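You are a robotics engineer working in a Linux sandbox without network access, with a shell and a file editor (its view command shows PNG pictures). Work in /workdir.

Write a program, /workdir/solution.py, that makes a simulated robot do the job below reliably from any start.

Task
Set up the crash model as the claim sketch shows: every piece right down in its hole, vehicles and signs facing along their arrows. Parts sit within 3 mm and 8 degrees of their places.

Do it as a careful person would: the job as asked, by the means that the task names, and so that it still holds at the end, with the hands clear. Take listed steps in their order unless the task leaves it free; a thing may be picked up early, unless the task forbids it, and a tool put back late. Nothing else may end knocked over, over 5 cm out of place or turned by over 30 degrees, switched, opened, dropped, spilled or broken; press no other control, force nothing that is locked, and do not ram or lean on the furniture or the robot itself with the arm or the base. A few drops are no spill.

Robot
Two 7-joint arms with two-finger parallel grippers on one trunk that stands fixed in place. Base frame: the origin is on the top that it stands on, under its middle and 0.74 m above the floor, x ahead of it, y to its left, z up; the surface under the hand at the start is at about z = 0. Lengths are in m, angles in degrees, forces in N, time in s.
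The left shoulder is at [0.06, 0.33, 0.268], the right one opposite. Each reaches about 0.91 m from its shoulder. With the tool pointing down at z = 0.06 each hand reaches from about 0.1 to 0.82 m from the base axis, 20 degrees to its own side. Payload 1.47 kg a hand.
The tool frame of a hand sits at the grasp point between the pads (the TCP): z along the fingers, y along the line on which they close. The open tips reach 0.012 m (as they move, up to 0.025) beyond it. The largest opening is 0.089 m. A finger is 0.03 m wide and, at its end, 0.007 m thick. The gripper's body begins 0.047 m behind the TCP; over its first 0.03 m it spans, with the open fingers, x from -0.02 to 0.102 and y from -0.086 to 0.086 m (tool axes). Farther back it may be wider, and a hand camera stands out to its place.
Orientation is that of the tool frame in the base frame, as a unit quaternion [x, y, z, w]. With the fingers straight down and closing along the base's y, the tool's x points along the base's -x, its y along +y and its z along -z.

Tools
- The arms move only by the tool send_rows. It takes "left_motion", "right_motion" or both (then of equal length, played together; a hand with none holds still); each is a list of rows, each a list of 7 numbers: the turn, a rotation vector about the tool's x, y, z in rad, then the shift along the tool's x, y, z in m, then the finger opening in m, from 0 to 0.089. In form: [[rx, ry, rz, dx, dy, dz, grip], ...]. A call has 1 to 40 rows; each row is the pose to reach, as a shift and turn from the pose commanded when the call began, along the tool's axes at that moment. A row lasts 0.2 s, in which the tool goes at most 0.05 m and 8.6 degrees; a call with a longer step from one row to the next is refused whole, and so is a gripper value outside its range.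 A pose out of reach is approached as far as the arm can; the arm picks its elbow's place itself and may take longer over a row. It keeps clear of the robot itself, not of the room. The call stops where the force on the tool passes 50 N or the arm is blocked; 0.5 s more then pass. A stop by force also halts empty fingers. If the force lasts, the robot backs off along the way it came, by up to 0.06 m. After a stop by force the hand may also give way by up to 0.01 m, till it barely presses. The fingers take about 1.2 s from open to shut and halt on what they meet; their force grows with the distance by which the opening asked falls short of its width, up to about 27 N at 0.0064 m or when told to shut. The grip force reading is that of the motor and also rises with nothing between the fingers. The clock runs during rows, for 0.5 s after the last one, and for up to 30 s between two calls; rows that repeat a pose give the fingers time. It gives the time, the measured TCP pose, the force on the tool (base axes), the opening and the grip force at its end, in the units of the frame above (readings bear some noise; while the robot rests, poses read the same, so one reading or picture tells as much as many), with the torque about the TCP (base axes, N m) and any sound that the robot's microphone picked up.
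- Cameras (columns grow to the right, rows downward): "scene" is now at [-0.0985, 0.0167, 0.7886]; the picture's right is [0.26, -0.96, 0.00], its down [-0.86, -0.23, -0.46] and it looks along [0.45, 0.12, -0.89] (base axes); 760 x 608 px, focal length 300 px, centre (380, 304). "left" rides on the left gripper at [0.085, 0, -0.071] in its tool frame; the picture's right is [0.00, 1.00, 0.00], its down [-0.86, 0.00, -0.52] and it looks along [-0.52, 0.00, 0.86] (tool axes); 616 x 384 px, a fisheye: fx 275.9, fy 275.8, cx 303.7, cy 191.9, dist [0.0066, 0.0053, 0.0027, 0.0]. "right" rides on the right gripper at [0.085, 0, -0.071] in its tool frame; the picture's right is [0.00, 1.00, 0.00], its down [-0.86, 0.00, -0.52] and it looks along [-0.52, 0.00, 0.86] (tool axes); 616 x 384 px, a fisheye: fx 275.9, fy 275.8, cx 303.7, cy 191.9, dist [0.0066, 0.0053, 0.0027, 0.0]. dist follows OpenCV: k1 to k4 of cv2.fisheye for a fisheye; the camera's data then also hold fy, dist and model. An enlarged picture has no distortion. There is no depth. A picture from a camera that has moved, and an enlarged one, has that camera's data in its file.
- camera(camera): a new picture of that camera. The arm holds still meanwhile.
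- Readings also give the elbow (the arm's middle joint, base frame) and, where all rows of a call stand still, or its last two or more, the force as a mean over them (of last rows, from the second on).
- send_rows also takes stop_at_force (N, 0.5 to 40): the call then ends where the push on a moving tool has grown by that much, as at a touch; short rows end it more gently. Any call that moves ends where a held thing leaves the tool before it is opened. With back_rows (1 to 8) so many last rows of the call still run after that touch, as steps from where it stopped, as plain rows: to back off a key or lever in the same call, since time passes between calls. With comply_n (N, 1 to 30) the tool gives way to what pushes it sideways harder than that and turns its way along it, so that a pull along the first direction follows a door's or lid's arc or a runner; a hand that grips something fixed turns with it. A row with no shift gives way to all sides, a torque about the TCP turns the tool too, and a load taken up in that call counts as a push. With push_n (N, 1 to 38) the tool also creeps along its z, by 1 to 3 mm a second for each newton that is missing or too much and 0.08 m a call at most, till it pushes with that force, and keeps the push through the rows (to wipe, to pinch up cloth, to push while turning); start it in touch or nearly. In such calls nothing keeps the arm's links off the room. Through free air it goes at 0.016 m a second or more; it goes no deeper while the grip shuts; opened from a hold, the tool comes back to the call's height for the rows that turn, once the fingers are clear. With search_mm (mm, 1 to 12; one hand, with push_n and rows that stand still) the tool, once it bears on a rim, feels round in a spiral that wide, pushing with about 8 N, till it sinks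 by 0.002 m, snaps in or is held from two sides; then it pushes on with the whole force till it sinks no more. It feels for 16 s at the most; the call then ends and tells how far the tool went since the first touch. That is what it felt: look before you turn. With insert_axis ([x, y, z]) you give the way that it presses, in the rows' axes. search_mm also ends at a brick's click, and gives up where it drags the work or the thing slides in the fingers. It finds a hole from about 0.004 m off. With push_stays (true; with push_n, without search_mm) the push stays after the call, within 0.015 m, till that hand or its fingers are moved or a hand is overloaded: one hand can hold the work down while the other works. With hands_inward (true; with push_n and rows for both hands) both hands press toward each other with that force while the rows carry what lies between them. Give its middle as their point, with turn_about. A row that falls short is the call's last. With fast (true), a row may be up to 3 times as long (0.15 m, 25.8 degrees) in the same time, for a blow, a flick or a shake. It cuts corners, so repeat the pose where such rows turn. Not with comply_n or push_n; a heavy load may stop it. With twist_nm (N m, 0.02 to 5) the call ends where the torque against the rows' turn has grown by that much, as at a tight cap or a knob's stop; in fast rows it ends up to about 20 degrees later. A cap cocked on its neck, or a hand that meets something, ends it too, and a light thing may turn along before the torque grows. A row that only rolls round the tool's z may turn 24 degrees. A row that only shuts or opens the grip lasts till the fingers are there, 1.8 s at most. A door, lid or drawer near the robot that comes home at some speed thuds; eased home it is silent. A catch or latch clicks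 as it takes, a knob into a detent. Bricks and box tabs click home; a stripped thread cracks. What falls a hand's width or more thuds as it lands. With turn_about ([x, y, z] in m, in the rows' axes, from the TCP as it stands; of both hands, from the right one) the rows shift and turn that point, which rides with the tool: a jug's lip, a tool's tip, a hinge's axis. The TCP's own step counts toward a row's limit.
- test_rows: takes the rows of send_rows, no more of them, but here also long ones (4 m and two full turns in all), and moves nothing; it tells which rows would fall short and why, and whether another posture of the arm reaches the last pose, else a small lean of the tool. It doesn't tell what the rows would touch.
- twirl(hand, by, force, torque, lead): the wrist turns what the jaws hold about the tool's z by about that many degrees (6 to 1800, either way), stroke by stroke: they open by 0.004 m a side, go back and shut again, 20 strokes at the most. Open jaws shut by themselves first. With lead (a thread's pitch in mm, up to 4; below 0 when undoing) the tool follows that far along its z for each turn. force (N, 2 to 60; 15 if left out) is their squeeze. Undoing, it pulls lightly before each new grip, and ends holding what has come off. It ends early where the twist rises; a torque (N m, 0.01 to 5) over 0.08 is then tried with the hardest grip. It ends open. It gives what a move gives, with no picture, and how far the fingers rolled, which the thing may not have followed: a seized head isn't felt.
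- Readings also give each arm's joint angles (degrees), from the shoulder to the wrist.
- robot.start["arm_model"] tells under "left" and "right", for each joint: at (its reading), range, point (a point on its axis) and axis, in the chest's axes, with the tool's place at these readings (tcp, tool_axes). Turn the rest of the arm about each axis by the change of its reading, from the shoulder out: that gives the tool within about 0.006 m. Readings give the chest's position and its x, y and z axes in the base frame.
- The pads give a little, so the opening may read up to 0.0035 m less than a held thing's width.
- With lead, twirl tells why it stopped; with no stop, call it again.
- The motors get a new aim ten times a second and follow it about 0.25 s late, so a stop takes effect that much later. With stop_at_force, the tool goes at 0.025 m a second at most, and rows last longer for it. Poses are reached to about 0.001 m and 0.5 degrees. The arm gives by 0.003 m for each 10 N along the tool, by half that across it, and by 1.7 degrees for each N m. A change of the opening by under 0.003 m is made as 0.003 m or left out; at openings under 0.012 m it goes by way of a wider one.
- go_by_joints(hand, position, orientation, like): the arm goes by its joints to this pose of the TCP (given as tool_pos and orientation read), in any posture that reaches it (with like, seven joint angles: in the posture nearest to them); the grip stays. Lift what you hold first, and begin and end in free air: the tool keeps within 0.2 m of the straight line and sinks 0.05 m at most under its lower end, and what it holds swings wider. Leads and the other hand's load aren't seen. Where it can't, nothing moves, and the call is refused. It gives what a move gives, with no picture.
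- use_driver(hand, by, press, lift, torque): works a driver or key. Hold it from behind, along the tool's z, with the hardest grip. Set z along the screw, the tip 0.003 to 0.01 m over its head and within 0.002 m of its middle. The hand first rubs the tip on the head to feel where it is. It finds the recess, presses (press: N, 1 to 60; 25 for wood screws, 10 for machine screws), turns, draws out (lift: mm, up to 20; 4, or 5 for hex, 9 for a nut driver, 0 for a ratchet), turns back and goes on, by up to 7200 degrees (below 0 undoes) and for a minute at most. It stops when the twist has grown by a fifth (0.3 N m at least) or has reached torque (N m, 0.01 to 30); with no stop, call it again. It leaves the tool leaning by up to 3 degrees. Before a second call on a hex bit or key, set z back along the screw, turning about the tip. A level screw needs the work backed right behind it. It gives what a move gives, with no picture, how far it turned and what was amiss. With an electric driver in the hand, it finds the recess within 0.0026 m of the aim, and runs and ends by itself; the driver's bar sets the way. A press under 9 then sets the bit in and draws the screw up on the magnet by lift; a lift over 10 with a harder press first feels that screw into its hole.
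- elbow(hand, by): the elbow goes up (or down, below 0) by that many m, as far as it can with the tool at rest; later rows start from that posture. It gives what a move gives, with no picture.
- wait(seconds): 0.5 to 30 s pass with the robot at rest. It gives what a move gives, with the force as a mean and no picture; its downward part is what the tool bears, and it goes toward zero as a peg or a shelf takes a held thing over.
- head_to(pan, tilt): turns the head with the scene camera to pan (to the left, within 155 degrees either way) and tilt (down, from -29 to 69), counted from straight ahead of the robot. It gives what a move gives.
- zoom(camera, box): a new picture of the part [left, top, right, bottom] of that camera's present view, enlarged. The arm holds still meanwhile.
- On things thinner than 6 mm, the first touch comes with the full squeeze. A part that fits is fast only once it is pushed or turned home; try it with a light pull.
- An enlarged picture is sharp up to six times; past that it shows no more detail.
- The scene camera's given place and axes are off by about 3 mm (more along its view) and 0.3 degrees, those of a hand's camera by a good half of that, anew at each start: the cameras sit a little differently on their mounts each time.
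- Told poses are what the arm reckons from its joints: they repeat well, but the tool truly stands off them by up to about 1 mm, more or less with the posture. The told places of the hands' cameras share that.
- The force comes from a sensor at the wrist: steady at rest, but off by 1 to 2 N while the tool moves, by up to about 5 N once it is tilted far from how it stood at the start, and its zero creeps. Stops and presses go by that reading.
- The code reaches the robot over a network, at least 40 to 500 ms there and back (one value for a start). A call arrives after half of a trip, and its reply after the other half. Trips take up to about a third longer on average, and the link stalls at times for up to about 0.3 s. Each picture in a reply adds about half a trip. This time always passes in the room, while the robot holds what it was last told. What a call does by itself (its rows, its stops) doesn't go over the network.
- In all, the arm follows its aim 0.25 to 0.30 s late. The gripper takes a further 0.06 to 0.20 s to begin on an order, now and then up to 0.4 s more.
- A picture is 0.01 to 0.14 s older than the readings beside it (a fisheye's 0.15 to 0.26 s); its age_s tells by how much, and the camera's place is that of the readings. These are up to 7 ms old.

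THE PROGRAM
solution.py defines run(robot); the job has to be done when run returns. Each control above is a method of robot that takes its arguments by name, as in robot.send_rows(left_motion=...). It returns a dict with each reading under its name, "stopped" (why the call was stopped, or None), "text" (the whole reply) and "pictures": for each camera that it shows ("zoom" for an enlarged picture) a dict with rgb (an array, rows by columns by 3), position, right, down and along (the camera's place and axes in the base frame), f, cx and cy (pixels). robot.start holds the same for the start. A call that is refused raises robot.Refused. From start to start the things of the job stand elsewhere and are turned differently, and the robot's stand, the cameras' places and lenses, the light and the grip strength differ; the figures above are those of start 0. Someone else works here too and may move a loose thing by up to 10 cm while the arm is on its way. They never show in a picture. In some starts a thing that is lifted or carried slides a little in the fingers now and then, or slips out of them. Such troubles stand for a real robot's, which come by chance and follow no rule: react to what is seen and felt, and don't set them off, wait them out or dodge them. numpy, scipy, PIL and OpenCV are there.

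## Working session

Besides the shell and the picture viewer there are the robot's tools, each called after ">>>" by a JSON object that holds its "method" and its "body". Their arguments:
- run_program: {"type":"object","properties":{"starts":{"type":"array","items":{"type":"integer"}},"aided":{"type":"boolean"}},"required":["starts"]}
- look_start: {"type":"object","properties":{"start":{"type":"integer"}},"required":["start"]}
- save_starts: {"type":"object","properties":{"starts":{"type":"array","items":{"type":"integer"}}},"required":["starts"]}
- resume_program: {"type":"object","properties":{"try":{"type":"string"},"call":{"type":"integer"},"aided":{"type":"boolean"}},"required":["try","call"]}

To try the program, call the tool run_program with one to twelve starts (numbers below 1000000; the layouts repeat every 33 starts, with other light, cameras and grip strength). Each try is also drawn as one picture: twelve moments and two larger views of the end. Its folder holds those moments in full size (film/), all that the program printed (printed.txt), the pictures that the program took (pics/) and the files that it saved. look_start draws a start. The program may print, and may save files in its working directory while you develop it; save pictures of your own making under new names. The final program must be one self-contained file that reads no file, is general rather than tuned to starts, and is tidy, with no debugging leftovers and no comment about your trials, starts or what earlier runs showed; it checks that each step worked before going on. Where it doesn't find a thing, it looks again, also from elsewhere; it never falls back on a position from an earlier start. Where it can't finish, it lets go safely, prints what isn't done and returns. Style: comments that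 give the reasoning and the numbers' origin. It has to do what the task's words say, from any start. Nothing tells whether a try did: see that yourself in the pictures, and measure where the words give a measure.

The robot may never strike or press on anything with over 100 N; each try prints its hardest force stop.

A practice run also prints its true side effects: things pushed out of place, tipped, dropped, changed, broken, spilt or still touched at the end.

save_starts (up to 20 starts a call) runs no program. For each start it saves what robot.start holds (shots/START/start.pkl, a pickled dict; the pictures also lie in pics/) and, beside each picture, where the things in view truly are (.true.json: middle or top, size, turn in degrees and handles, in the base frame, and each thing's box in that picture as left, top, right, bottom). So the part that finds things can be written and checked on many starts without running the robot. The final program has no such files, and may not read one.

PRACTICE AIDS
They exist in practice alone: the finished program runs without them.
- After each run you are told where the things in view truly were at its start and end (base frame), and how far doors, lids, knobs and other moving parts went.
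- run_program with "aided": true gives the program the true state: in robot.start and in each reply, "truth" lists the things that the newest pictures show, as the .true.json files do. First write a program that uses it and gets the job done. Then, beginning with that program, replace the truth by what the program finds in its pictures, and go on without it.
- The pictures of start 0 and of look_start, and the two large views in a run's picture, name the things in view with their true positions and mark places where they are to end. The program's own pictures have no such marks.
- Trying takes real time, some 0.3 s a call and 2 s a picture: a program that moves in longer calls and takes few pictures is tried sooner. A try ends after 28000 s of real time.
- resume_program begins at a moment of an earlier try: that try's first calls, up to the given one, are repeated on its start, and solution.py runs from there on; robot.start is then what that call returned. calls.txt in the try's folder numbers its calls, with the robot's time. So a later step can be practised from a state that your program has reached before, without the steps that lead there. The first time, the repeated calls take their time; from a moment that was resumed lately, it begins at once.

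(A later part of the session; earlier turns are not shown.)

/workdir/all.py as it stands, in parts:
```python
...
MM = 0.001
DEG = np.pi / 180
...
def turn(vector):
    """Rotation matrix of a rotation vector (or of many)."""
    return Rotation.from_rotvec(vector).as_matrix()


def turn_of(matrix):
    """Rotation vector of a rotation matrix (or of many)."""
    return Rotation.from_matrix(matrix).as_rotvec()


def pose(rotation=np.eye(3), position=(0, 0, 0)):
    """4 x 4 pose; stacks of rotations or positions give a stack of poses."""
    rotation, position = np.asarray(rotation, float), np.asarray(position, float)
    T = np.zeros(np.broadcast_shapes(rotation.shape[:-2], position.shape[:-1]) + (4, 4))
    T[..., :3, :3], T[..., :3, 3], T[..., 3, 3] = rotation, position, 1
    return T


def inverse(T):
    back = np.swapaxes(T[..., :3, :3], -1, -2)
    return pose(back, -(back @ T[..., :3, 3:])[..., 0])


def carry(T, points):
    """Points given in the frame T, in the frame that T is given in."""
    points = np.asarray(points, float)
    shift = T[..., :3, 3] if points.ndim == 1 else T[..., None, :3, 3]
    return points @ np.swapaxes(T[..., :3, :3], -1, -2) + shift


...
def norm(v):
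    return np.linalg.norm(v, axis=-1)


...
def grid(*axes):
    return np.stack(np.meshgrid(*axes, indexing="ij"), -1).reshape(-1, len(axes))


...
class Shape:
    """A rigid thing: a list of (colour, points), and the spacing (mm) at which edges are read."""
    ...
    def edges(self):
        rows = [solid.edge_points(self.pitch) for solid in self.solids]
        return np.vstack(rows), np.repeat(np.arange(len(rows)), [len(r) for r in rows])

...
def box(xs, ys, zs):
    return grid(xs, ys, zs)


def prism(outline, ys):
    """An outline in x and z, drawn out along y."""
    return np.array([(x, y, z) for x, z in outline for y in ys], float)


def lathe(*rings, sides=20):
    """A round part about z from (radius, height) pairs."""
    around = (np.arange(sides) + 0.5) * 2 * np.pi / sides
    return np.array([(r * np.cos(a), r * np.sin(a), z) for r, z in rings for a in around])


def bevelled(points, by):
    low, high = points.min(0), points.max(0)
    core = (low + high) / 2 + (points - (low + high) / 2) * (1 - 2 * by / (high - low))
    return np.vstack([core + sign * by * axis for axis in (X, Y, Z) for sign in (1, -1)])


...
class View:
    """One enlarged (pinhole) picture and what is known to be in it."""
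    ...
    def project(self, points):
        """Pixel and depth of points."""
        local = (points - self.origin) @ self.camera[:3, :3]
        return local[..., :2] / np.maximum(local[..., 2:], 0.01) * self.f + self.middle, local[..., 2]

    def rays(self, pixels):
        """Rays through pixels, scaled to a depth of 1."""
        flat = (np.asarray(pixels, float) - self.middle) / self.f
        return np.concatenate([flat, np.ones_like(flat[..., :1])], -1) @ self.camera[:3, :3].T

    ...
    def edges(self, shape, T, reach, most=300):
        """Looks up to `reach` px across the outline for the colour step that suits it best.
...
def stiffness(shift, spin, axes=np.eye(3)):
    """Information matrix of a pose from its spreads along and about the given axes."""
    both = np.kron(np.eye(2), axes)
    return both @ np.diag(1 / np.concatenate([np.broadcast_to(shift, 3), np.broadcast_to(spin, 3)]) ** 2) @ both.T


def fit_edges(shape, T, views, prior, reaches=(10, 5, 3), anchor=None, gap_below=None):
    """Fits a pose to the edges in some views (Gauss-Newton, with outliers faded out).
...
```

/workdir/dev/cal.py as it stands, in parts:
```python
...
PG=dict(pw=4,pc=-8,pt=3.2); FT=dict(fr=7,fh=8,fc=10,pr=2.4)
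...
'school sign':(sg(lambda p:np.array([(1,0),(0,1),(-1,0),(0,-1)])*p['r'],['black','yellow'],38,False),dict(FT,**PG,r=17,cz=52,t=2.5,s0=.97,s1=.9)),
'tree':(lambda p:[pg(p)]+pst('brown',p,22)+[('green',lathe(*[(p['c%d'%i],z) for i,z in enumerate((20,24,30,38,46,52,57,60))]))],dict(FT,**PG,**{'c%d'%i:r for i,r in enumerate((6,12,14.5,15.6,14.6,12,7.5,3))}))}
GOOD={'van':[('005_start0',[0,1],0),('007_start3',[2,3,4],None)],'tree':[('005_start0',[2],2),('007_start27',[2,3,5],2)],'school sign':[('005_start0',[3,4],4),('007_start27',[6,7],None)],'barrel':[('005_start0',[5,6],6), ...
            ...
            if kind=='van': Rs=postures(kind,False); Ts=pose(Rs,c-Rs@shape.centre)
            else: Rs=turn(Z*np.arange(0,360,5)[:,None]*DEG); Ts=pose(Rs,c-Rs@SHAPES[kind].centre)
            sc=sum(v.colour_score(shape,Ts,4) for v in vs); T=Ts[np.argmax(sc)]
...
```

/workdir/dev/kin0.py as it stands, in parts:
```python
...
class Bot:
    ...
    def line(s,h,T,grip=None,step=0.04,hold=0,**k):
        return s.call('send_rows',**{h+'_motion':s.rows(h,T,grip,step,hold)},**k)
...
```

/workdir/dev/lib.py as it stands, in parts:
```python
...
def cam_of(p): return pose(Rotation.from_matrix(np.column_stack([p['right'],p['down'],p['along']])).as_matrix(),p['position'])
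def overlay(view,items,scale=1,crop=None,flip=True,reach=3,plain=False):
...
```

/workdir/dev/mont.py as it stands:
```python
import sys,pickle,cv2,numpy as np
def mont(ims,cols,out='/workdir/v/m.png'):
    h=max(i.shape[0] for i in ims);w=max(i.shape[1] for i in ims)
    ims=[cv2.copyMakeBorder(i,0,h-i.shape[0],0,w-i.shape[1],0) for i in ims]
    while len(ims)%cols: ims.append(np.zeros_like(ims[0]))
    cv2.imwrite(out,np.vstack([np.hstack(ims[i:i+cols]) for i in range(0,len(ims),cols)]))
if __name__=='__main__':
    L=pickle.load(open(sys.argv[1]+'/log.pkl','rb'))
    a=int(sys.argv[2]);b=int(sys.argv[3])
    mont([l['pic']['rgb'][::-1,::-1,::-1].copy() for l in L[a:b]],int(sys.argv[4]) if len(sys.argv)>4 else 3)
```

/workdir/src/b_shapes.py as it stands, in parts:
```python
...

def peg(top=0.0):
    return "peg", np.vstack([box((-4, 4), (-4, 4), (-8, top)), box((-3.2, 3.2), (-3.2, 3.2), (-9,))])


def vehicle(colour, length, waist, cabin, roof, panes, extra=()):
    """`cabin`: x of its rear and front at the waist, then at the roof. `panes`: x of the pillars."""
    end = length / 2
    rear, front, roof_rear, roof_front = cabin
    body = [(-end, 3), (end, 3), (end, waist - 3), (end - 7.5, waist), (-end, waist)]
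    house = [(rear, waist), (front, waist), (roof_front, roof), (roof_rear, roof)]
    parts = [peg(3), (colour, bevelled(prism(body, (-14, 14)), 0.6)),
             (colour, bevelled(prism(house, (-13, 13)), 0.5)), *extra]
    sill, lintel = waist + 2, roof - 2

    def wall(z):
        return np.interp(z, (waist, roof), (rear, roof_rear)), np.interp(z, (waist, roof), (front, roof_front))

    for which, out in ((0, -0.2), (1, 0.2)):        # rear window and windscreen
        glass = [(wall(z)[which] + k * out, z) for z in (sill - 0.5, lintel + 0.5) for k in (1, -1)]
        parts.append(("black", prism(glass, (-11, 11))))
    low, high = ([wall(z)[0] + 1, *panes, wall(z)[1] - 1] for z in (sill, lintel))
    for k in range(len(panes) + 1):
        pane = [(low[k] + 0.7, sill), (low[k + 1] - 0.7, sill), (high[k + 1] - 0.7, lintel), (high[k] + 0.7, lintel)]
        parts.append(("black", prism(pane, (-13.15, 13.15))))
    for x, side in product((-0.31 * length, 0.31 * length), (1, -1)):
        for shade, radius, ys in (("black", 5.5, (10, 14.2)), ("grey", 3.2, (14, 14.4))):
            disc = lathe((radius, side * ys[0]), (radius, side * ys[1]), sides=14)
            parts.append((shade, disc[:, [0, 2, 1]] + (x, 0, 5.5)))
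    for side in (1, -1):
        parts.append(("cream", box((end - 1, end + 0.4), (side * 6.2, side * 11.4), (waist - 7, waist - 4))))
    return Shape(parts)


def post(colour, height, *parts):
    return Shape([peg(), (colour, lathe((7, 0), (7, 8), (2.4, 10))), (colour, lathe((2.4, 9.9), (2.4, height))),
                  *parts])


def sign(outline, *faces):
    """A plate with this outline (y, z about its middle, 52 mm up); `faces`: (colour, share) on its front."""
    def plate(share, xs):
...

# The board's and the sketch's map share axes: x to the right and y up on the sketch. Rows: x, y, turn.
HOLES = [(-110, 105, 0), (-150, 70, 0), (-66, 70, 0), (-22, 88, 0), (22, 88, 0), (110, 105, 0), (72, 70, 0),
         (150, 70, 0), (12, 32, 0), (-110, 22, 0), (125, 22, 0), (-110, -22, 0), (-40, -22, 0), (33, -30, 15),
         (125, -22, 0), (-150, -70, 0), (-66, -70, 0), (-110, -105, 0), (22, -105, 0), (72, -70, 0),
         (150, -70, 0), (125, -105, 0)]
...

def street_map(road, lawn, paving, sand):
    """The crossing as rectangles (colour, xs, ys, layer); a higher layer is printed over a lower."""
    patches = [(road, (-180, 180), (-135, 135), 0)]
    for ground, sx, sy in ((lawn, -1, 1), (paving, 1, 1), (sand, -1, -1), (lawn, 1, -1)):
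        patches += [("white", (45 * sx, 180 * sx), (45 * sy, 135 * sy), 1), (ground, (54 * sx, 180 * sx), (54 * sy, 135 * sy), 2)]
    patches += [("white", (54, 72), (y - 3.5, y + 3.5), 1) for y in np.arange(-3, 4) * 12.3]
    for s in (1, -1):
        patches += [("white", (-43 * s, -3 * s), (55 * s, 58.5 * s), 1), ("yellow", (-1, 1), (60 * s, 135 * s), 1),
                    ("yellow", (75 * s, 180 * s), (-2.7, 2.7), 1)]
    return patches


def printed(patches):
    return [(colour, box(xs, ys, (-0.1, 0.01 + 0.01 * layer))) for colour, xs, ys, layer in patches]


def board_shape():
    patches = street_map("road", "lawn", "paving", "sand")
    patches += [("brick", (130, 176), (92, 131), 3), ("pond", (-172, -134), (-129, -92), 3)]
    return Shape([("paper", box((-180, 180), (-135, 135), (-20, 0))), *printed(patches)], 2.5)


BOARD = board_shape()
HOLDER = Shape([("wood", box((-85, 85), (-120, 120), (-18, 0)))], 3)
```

View /workdir/v/m.png

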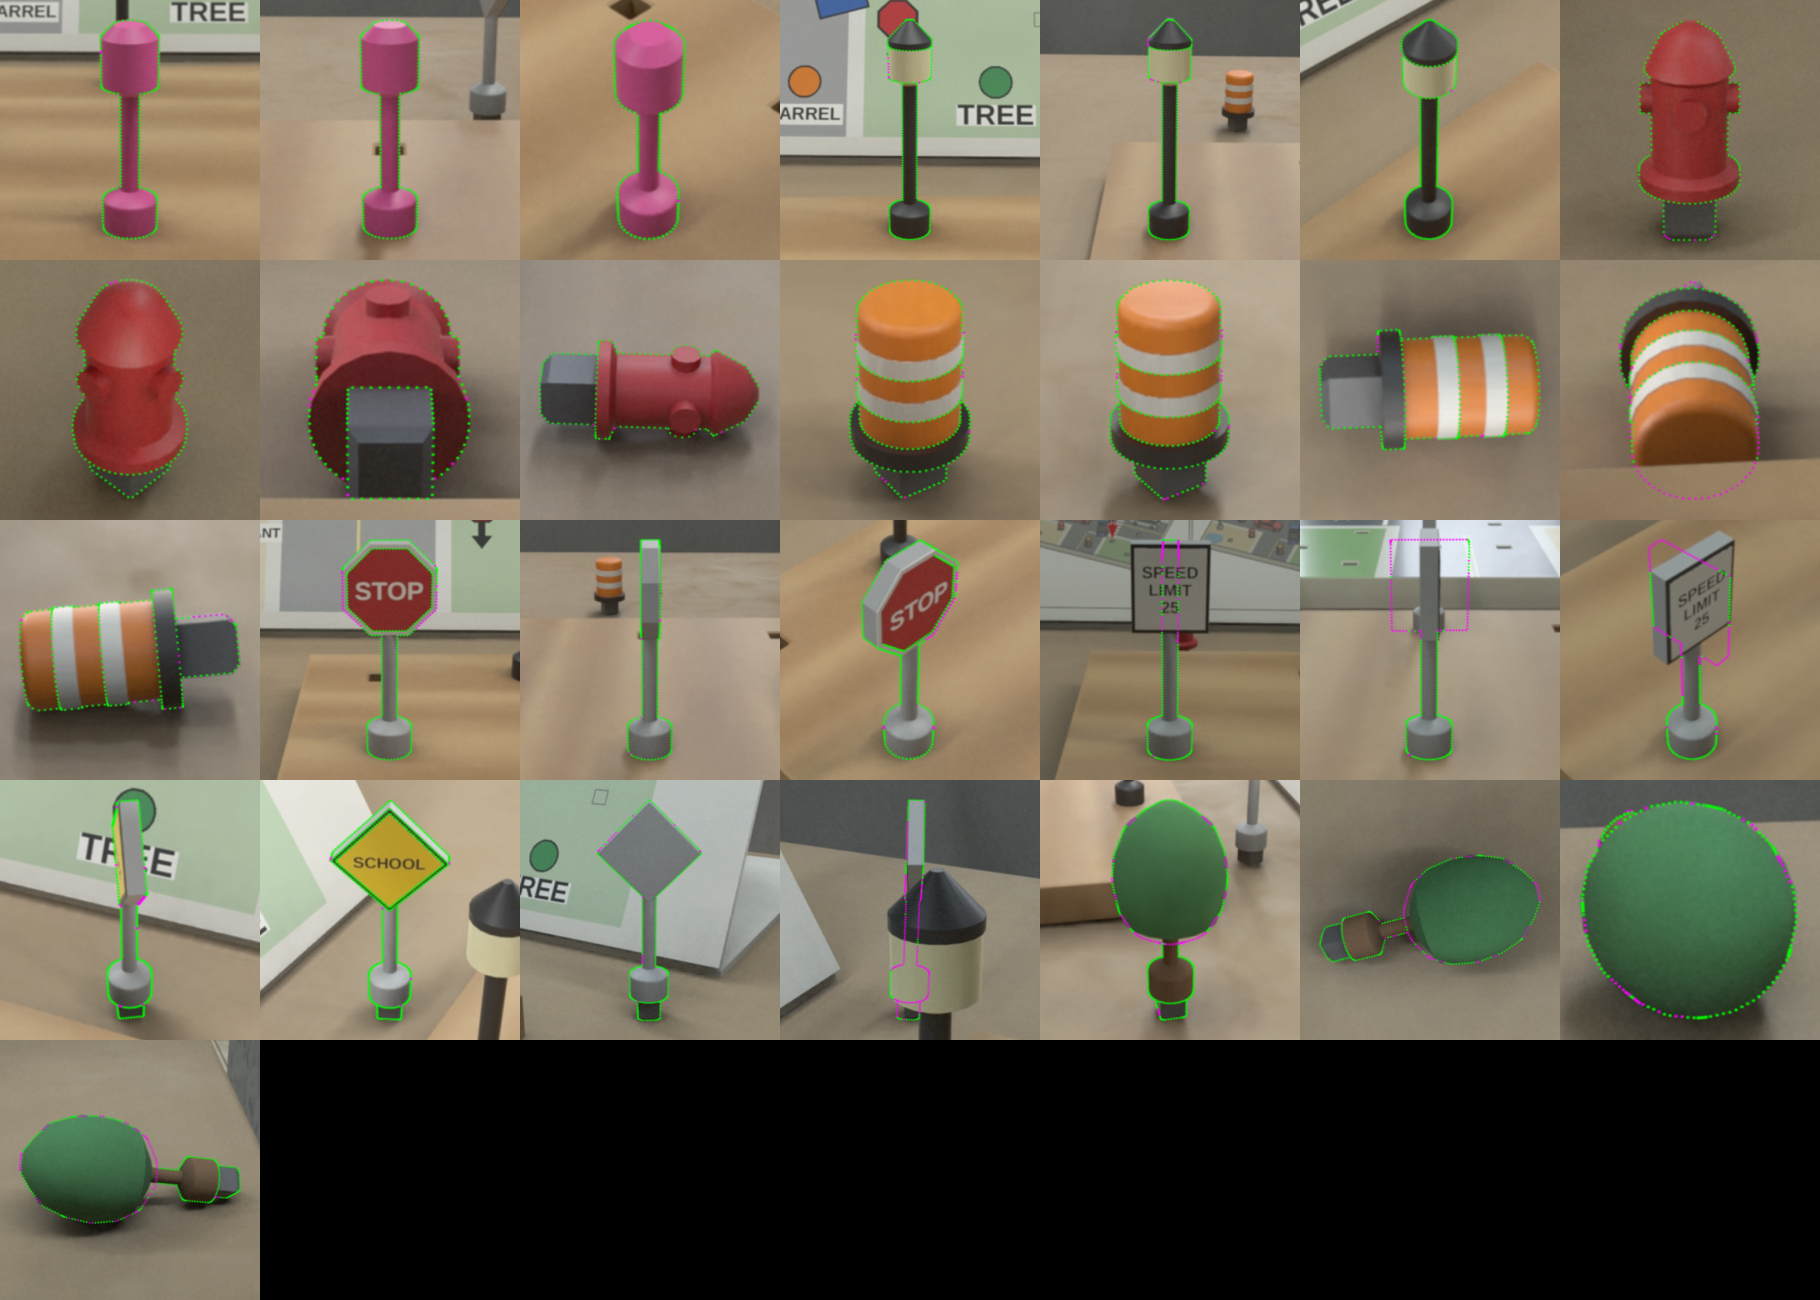

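```bash
cd /workdir && python - <<'EOF'
p='dev/cal.py'; s=open(p).read()
s=s.replace("for i,z in enumerate((20,24,30,38,46,52,57,60))]))],dict(FT,**PG,**{'c%d'%i:r for i,r in enumerate((6,12,14.5,15.6,14.6,12,7.5,3))}))","for i,z in enumerate((p['z0'],26,31,38,45,51,56,p['z1']))]))],dict(FT,**PG,z0=22,z1=60,**{'c%d'%i:r for i,r in enumerate((8,13,15,16,15,12.8,8.5,3))}))")
s=s.replace("else: Rs=turn(Z*np.arange(0,360,5)[:,None]*DEG);","else: Rs=turn(Z*(np.arange(-5,6,5)[:,None]+t['yaw']-90)*DEG);")
open(p,'w').write(s)
EOF
python dev/cal.py 'speed sign' tree
python - <<'EOF'
exec(open('/workdir/dev/lib.py').read())
a=cv2.imread('/workdir/v/m.png')
ims=[]
L=pickle.load(open('runs/007_start0/log.pkl','rb'))
for i in (0,3,4,6,11): ims.append(cv2.resize(L[i]['pic']['rgb'][::-1,::-1,::-1].copy(),(455,455),interpolation=cv2.INTER_AREA))
L=pickle.load(open('runs/008_start6/log.pkl','rb'))
for i in (0,1): ims.append(cv2.resize(L[i]['pic']['rgb'][::-1,::-1,::-1].copy(),(455,455),interpolation=cv2.INTER_AREA))
L=pickle.load(open('runs/007_start2/log.pkl','rb'))
ims.append(cv2.resize(L[4]['pic']['rgb'][::-1,::-1,::-1].copy(),(455,455),interpolation=cv2.INTER_AREA))
mont(ims,4); b=cv2.imread('/workdir/v/m.png'); cv2.imwrite('/workdir/v/m.png',np.vstack([a,b]))
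print([(l['tag'],round(l['gap'],4),round(l['pic']['f'])) for l in L if l['tag']=='own'])
EOF
```

```text
speed sign mad 0.031 fr=6.98 fh=8.31 fc=10.00? pr=2.34 w=11.21 h=13.18 cz=52.56? t=2.64 s0=0.98 s1=0.91
tree mad 0.058 fr=6.89 fh=7.98 fc=10.85? pr=2.33 pw=3.94 pc=-7.49? pt=2.49? z0=21.62 z1=59.16 c0=6.16? c1=13.45 c2=15.31 c3=16.11 c4=15.30 c5=12.81 c6=8.25? c7=3.62?
[('own', 0.0889, 209), ('own', 0.06, 209), ('own', 0.03, 209), ('own', 0.0122, 209), ('own', 0.0, 209)]
```

View /workdir/v/m.png

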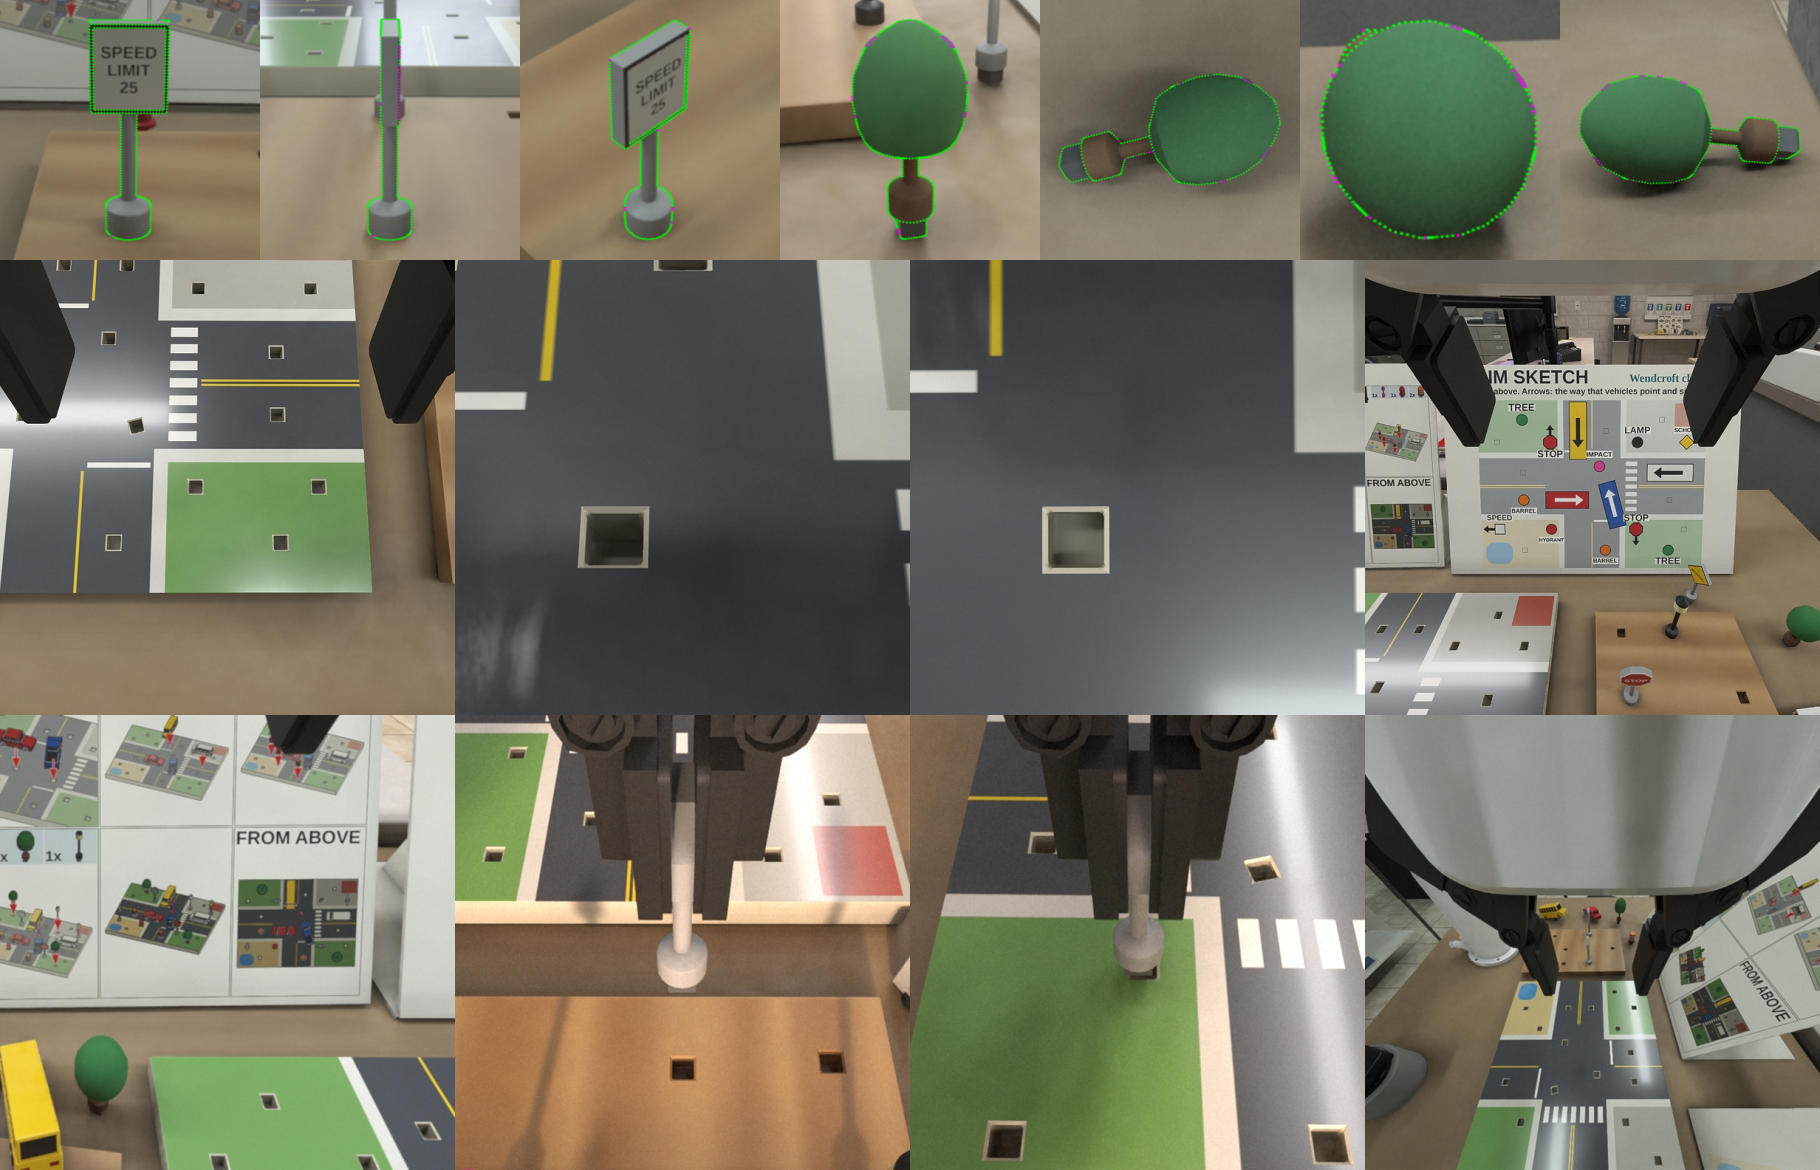

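```bash
cd /workdir && python - <<'EOF'
p='src/b_shapes.py'; s=open(p).read()
a=s.index('def peg('); b=s.index("# The board's and the sketch's map")
s=s[:a]+'''def peg(top=0.0):
    return "peg", np.vstack([box((-4, 4), (-4, 4), (-7.6, top)), box((-2.8, 2.8), (-2.8, 2.8), (-9,))])


def vehicle(colour, length, waist, cabin, roof, pillars, extra=()):
    """`cabin`: x of its rear and front at the waist, then at the roof. `pillars`: x between side windows."""
    end = length / 2
    rear, front, roof_rear, roof_front = cabin
    body = [(-end, 3), (end, 3), (end, waist - 3.2), (end - 7.1, waist), (-end, waist)]
    house = [(rear, waist), (front, waist), (roof_front, roof), (roof_rear, roof)]
    parts = [peg(3), (colour, bevelled(prism(body, (-13, 13)), 0.9)),
             (colour, bevelled(prism(house, (-12.05, 12.05)), 0.9)), *extra]
    sill, lintel = waist + 2.15, roof - 2.25

    def wall(z):
        return np.interp(z, (waist, roof), (rear, roof_rear)), np.interp(z, (waist, roof), (front, roof_front))

    for which, out in ((0, -0.2), (1, 0.2)):        # rear window and windscreen
        glass = [(wall(z)[which] + k * out, z) for z in (waist + 1.3, lintel) for k in (1, -1)]
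        parts.append(("black", prism(glass, (-10, 10))))
    low, high = ([wall(z)[0] + 2, *pillars, wall(z)[1] - 1.9] for z in (sill, lintel))
    for k in range(len(pillars) + 1):
        pane = [(low[k] + 0.95, sill), (low[k + 1] - 0.95, sill), (high[k + 1] - 0.95, lintel), (high[k] + 0.95, lintel)]
        parts.append(("black", prism(pane, (-12.2, 12.2))))
    for x, side in product((-0.31 * length, 0.31 * length), (1, -1)):
        for shade, radius, ys in (("black", 5.46, (9.75, 13.8)), ("grey", 3, (13.5, 14.1))):
            disc = lathe((radius, side * ys[0]), (radius, side * ys[1]), sides=14)
            parts.append((shade, disc[:, [0, 2, 1]] + (x, 0, 5.45)))
    for side in (1, -1):
        parts.append(("cream", box((end - 1, end + 0.4), (side * 5.6, side * 10.7), (waist - 7.3, waist - 4.5))))
    return Shape(parts)


def post(colour, height, *parts):
    return Shape([peg(), (colour, lathe((6.9, 0), (6.9, 8.1), (2.3, 10.4))), (colour, lathe((2.3, 10.3), (2.3, height))),
                  *parts])


def sign(outline, *faces):
    """A plate with this outline (y, z about its middle, 52 mm up); `faces`: (colour, share) on its front."""
    def plate(share, xs):
        return prism(np.array(outline) * share, xs)[:, [1, 0, 2]] + (0, 0, 52.1)
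    print_ = [(colour, plate(share, (2.4, 2.65 + 0.05 * k))) for k, (colour, share) in enumerate(faces)]
    return post("grey", 54 + min(z for _, z in outline), ("grey", plate(1, (-2.6, 2.6))), *print_)


def hydrant():
    nozzle = lathe((2.3, -7.4), (2.3, 7.4), sides=12)
    return Shape([peg(), ("red", lathe((7.9, 0), (7.9, 2.1), (5.9, 3))), ("red", lathe((5.9, 2.5), (5.9, 17.9))),
                  ("red", lathe((5.9, 17.7), (6.9, 18.8), (4.4, 23.7), (1, 26))),
                  ("red", nozzle[:, [2, 0, 1]] + (0, 0, 13.9)), ("red", nozzle[:, [0, 2, 1]] + (0, 0, 13.9))], 0.7)


SHAPES = {
    "car": vehicle("red", 68, 13.9, (-24.1, 14.8, -17.6, 6.3), 23, (-5.5,)),
    "pickup": vehicle("blue", 74, 15.9, (-5.8, 18.8, -4.9, 12.1), 26.9, (),
                      [("black", box((-34.1, -8.1), (-10.5, 10.5), (15, 16.2)))]),
    "van": vehicle("white", 72, 16.9, (-35.9, 25.6, -35.1, 17.4), 30, (-17.7, -0.35)),
    "bus": vehicle("yellow", 87.9, 17.95, (-43.95, 30.9, -43.7, 28.1), 33.95, np.arange(6) * 10.27 - 33.6),
    "marker": post("pink", 39, ("pink", lathe((2.3, 37.5), (6.9, 37.9), (6.9, 50), (3.9, 53)))),
    "hydrant": hydrant(),
    "barrel": Shape([peg(), ("black", lathe((9, 0), (9, 3.05))), ("orange", lathe((7.55, 3.05), (7.5, 22.1), (6.7, 23))),
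                     ("white", lathe((7.77, 8.1), (7.77, 11.15))), ("white", lathe((7.77, 15.15), (7.77, 18.2)))], 0.7),
    "stop sign": sign(lathe((14.35, 0), sides=8)[:, :2], ("red", 0.9)),
    "speed sign": sign(grid((-11.1, 11.1), (-13.1, 13.1)), ("black", 0.98), ("white", 0.91)),
    "school sign": sign([(17, 0), (0, 17), (-17, 0), (0, -17)], ("black", 0.98), ("yellow", 0.9)),
    "tree": post("brown", 23, ("green", lathe((6.2, 21.6), (13.4, 26), (15.3, 31), (16.1, 38), (15.3, 45), (12.8, 51),
                                              (8.2, 56), (3.6, 59.3)))),
    "lamp": post("black", 54.2, ("cream", lathe((6.65, 54.2), (6.65, 64.3))),
                 ("black", lathe((6.8, 64.3), (6.8, 66.1), (1.2, 72)))),
}

'''+s[b:]
s=s.replace('''                    ("yellow", (75 * s, 180 * s), (-2.7, 2.7), 1)]''','''                    ("yellow", (75 * s, 180 * s), (0.7, 2.7), 1), ("yellow", (75 * s, 180 * s), (-2.7, -0.7), 1)]''')
s=s.replace("box(xs, ys, (-0.1, 0.01 + 0.01 * layer))","box(xs, ys, (-0.01, 0.01 + 0.01 * layer))")
open(p,'w').write(s)
EOF
cat > dev/t3.py <<'EOF'
exec(open('/workdir/dev/lib.py').read())
def rect(v,T,xr,yr,s):
    P=grid(np.arange(yr[1],yr[0],-1/s)-.5/s,np.arange(xr[0],xr[1],1/s)+.5/s,[0])[:,[1,0,2]]*MM
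    uv,d=v.project(carry(T,P)); n=int(round((xr[1]-xr[0])*s))
    return cv2.remap(v.rgb,uv.reshape(-1,n,2).astype(np.float32),None,cv2.INTER_LINEAR)
if __name__=='__main__':
    L=pickle.load(open('runs/007_start0/log.pkl','rb'))
    T0=pose(turn(-Z*90*DEG),(0.35,0.12,0.02))
    ims=[]
    for i in range(3):
        v=View(L[i]['pic'],cam_of(L[i]['pic']))
        T,q,C=fit_edges(BOARD,T0,[v],stiffness(10*MM,1*DEG),(16,10,6,3,3)); print(T[:3,3]*1000,turn_of(T[:3,:3]@T0[:3,:3].T)/DEG,q,v.f/norm(v.origin-T[:3,3])/1000)
        ims.append(overlay(v,[(BOARD,T)],1))
        pts,n,tg,w,own=v.edges(BOARD,T,4,3000)
        r=v.rays(tg)@T[:3,:3]; o=carry(inverse(T),v.origin); hit=(o+r*((pts[:,2]-o[2])/r[:,2])[:,None])*1000; p=pts*1000
        out=[]
        for s in np.unique(own):
            c=BOARD.solids[s].corners*1000
            for ax in (0,1):
                for val in (c[:,ax].min(),c[:,ax].max()):
                    k=(own==s)&(np.abs(p[:,ax]-val)<0.01)&(w>0.5)
                    if k.sum()>=2 and s>0: out.append('%d%s%.1f>%.2f'%(s,'uv'[ax],val,np.median(hit[k,ax])))
        print(' '.join(out))
        im=rect(v,T,(-185,185),(-140,140),8); g=im.mean(2); out=[]
        for x,y,a in HOLES:
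            if a: continue
            c=np.array([(x+185)*8,(140-y)*8]); pa=g[c[1]-64:c[1]+64,c[0]-64:c[0]+64]
            if pa.min()<1 or np.median(pa)>140 or np.median(pa)<50: continue
            e=[]
            for prof in (pa[44:84].mean(0),pa[:,44:84].mean(1)):
                d=np.diff(prof); e.append([(np.argmax(d[12:34])+12+1-64)/8,(np.argmin(d[94:116])+94+1-64)/8])
            e=np.array(e); out.append('(%d,%d):%+.2f,%+.2f w%.1f'%(x,y,e[0].mean(),-e[1].mean(),np.diff(e).mean()))
        print(' '.join(out))
    mont(ims,3)
EOF
python dev/t3.py
```

```text
[349.624 121.724  20.233] [ 0.057 -0.053 -0.01 ] 0.8948196 1.8743141101709908
1u180.0>179.67 1v-135.0>-135.01 4u45.0>45.03 4u180.0>180.02 4v45.0>45.01 5u54.0>54.25 5u180.0>180.00 5v54.0>54.24 6u-45.0>-45.05 6v-45.0>-45.20 8u45.0>44.98 8u180.0>180.01 8v-135.0>-135.05 8v-45.0>-45.10 9u54.0>54.19 9u180.0>180.01 9v-135.0>-134.96 9v-54.0>-54.14 10u54.0>53.95 10u72.0>72.27 10v-40.4>-40.12 10v-33.4>-33.37 11u54.0>53.99 11u72.0>72.24 11v-28.1>-27.91 11v-21.1>-21.12 12u54.0>53.95 12u72.0>72.23 12v-15.8>-15.71 12v-8.8>-8.86 13u54.0>53.95 13u72.0>72.29 13v-3.5>-3.43 13v3.5>3.37 14u54.0>53.94 14u72.0>72.29 14v8.8>8.81 14v15.8>15.58 15u54.0>53.92 15u72.0>72.27 15v21.1>21.01 15v28.1>27.81 16u54.0>53.93 16u72.0>72.31 16v33.4>32.93 16v40.4>39.95 17u-3.0>-2.75 17v55.0>54.12 17v58.5>57.71 18u-1.0>-0.94 18u1.0>1.02 19v0.7>0.86 19v2.7>2.53 20v-2.7>-2.33 20v-0.7>-0.69 21u3.0>2.81 21u43.0>43.11 21v-58.5>-57.72 21v-55.0>-54.26 22u-1.0>-1.03 22u1.0>0.91
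(12,32):+0.25,-0.19 w10.8 (125,22):+0.06,-0.00 w10.3 (125,-22):-0.06,-0.00 w10.6 (22,-105):-0.06,+0.06 w10.2 (72,-70):+0.00,+0.06 w10.3 (150,-70):-0.06,+0.25 w10.6 (125,-105):+0.00,-0.00 w10.4
[349.293 120.974  19.961] [ 0.01   0.127 -0.031] 0.8941441 2.023330795385936
1u180.0>179.67 1v135.0>135.01 2u-45.0>-45.03 3u-54.0>-54.06 4u45.0>45.01 4u180.0>179.99 4v45.0>45.06 4v135.0>134.87 5u54.0>54.18 5u180.0>179.99 5v54.0>54.22 5v135.0>134.96 8u45.0>45.04 8u180.0>179.93 8v-45.0>-45.09 9u54.0>54.28 9u180.0>179.92 9v-54.0>-54.06 10u54.0>53.91 10u72.0>72.28 10v-40.4>-40.06 10v-33.4>-33.28 11u54.0>53.90 11u72.0>72.26 11v-28.1>-27.83 11v-21.1>-21.07 12u54.0>53.90 12u72.0>72.28 12v-15.8>-15.66 12v-8.8>-8.82 13u54.0>53.92 13u72.0>72.24 13v-3.5>-3.42 13v3.5>3.39 14u54.0>53.92 14u72.0>72.28 14v8.8>8.79 14v15.8>15.64 15u54.0>53.90 15u72.0>72.25 15v21.1>21.05 15v28.1>27.79 16u54.0>53.88 16u72.0>72.27 16v33.4>33.01 16v40.4>40.07 17u-43.0>-43.08 17u-3.0>-2.84 17v55.0>54.36 17v58.5>57.78 18u-1.0>-0.98 18u1.0>0.88 19v0.7>0.82 19v2.7>2.44 20v-2.7>-2.30 20v-0.7>-0.67 21u3.0>2.89 21u43.0>43.17 21v-58.5>-57.60 21v-55.0>-54.13 25u130.0>130.08 25u176.0>176.27 25v92.0>92.16 25v131.0>130.34
(12,32):+0.06,+0.06 w10.1 (125,22):+0.00,-0.00 w10.1
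[349.019 120.859  19.386] [-0.269 -0.031 -0.021] 0.8111008 1.8969722738439088
1u-180.0>-179.59 1v-135.0>-134.91 2u-180.0>-179.94 2u-45.0>-45.09 2v45.0>45.00 3u-180.0>-179.88 3u-54.0>-54.13 3v54.0>54.26 6u-180.0>-179.95 6u-45.0>-45.09 6v-135.0>-135.06 6v-45.0>-45.08 7u-180.0>-179.95 7u-54.0>-54.10 7v-135.0>-135.09 7v-54.0>-54.09 8u45.0>45.00 8v-135.0>-135.03 8v-45.0>-45.16 9u54.0>54.21 9v-54.0>-54.20 10u54.0>53.84 10v-40.4>-40.23 10v-33.4>-33.38 11u54.0>53.84 11v-28.1>-28.03 11v-21.1>-21.17 12u54.0>55.17 12v-15.8>-15.82 12v-8.8>-8.97 13v-3.5>-3.58 13v3.5>2.59 14u54.0>54.16 16u72.0>72.18 17u-43.0>-43.29 17u-3.0>-2.91 17v55.0>54.27 17v58.5>57.72 18u-1.0>-1.08 18u1.0>0.91 21u3.0>2.77 21u43.0>43.13 21v-58.5>-57.75 21v-55.0>-54.27 22u-1.0>-0.98 22u1.0>0.92 23v0.7>0.89 23v2.7>2.56 24v-2.7>-2.30 24v-0.7>-0.66 26u-172.0>-172.98 26u-134.0>-133.68 26v-129.0>-128.32 26v-92.0>-92.12
(-150,70):-0.06,-0.50 w10.9 (-66,70):+0.00,-0.50 w10.8 (12,32):-0.25,+0.06 w10.6 (-110,22):-0.19,-0.00 w10.3 (-40,-22):-0.12,-0.06 w10.3 (22,-105):-0.12,-0.19 w10.2
```

View /workdir/v/m.png

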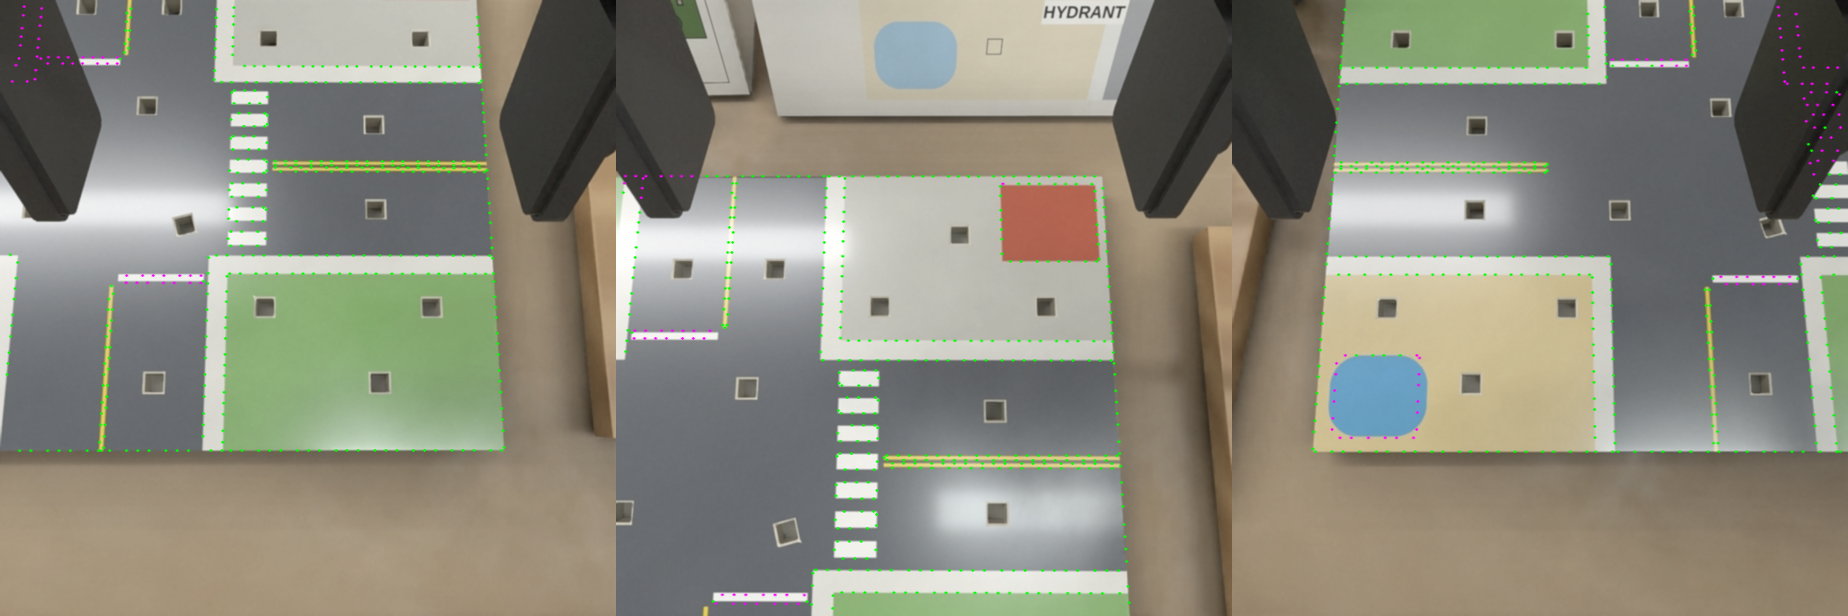

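```bash
cd /workdir && python - <<'EOF'
p='src/b_shapes.py'; s=open(p).read()
a=s.index('def street_map'); 
s=s[:a]+'''def street_map(road, lawn, paving, sand):
    """The crossing as rectangles (colour, xs, ys, layer); a higher layer is printed over a lower."""
    patches = [(road, (-180, 180), (-135, 135), 0)]
    for ground, sx, sy in ((lawn, -1, 1), (paving, 1, 1), (sand, -1, -1), (lawn, 1, -1)):
        patches += [("white", (45.05 * sx, 180 * sx), (45.05 * sy, 135 * sy), 1),
                    (ground, (54.2 * sx, 180 * sx), (54.2 * sy, 135 * sy), 2)]
    patches += [("white", (53.9, 72.25), (y - 3.42, y + 3.42), 1) for y in np.arange(-3, 4) * 12.22]
    for s in (1, -1):
        patches += [("white", (-43.15 * s, -2.85 * s), (54.25 * s, 57.7 * s), 1),
                    ("yellow", (-0.96, 0.96), (60 * s, 135 * s), 1)]
        patches += [("yellow", (75 * s, 180 * s), ys, 1) for ys in ((0.85, 2.5), (-2.3, -0.68))]
    return patches


def printed(patches):
    return [(colour, box(xs, ys, (-0.01, 0.01 + 0.01 * layer))) for colour, xs, ys, layer in patches]


def board_shape():
    patches = street_map("road", "lawn", "paving", "sand") + [("brick", (130.1, 176.2), (92.15, 130.3), 3)]
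    pond = np.vstack([lathe((14, -0.01), (14, 0.04), sides=12) + (x, y, 0) for x in (-161, -144) for y in (-114.8, -105.6)])
    return Shape([("paper", box((-180, 180), (-135, 135), (-20, 0))), *printed(patches), ("pond", pond)], 2.5)


BOARD = board_shape()
HOLDER = Shape([("wood", box((-85, 85), (-120, 120), (-18, 0)))], 3)
'''
open(p,'w').write(s)
EOF
cat > dev/t4.py <<'EOF'
exec(open('/workdir/dev/t3.py').read().split("if __name__")[0])
import json
def loadpic(path):
    j=json.load(open(path+'.json')); j={k:(np.array(v) if isinstance(v,list) else v) for k,v in j.items()}; j['rgb']=cv2.imread(path+'.png')[:,:,::-1].copy(); return j
if __name__=='__main__':
    L=pickle.load(open('runs/007_start0/log.pkl','rb'))
    p=loadpic('runs/004_start0/pics/006_zoom'); print(p.keys())
    vs=[View(p,cam_of(p))]+[View(L[i]['pic'],cam_of(L[i]['pic'])) for i in range(6,11)]
    S=pose(turn(-Z*90*DEG),(0.527,-0.105,0.002))@pose(turn(X*62.5*DEG))
    sheet=Shape([('paper',box((-210,210),(0,297),(-0.1,0)))],3)
    T,q,C=fit_edges(sheet,S,vs,stiffness(10*MM,3*DEG),(16,10,6,3,3)); print(T,q,np.degrees(np.arccos(T[2,2])))
    ims=[np.clip(rect(v,T,(-220,220),(-10,305),2),0,255).astype(np.uint8)[:,:,::-1].copy() for v in vs[:2]]
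    for im in ims:
        for x in range(-200,201,50): cv2.line(im,((x+220)*2,0),((x+220)*2,630),(255,0,0),1)
        for y in range(0,301,50): cv2.line(im,(0,(305-y)*2),(880,(305-y)*2),(255,0,0),1)
    p=loadpic('runs/004_start0/pics/009_zoom'); v=View(p,cam_of(p))
    H=pose(turn(-Z*90*DEG),(0.34,-0.195,0.018)); H,q,C=fit_edges(HOLDER,H,[v],stiffness([5*MM,5*MM,.1*MM],[1e-3,1e-3,.05]),(10,5,3)); print(H[:3,3],q)
    im=np.clip(rect(v,H,(-100,100),(-130,130),2.4),0,255).astype(np.uint8)[:,:,::-1].copy(); ims.append(im)
    p=loadpic('runs/004_start0/pics/007_zoom'); ims.append(p['rgb'][:,:,::-1].copy())
    mont(ims,2)
EOF
python dev/t4.py
```

```text
dict_keys(['position', 'right', 'down', 'along', 'f', 'cx', 'cy', 'age_s', 'rgb'])
[[-0.012  0.491 -0.871  0.525]
 [-1.     0.007  0.017 -0.103]
 [ 0.014  0.871  0.49   0.005]
 [ 0.     0.     0.     1.   ]] 0.48673084 60.626968749244526
[ 0.339 -0.192  0.018] 0.51025116
```

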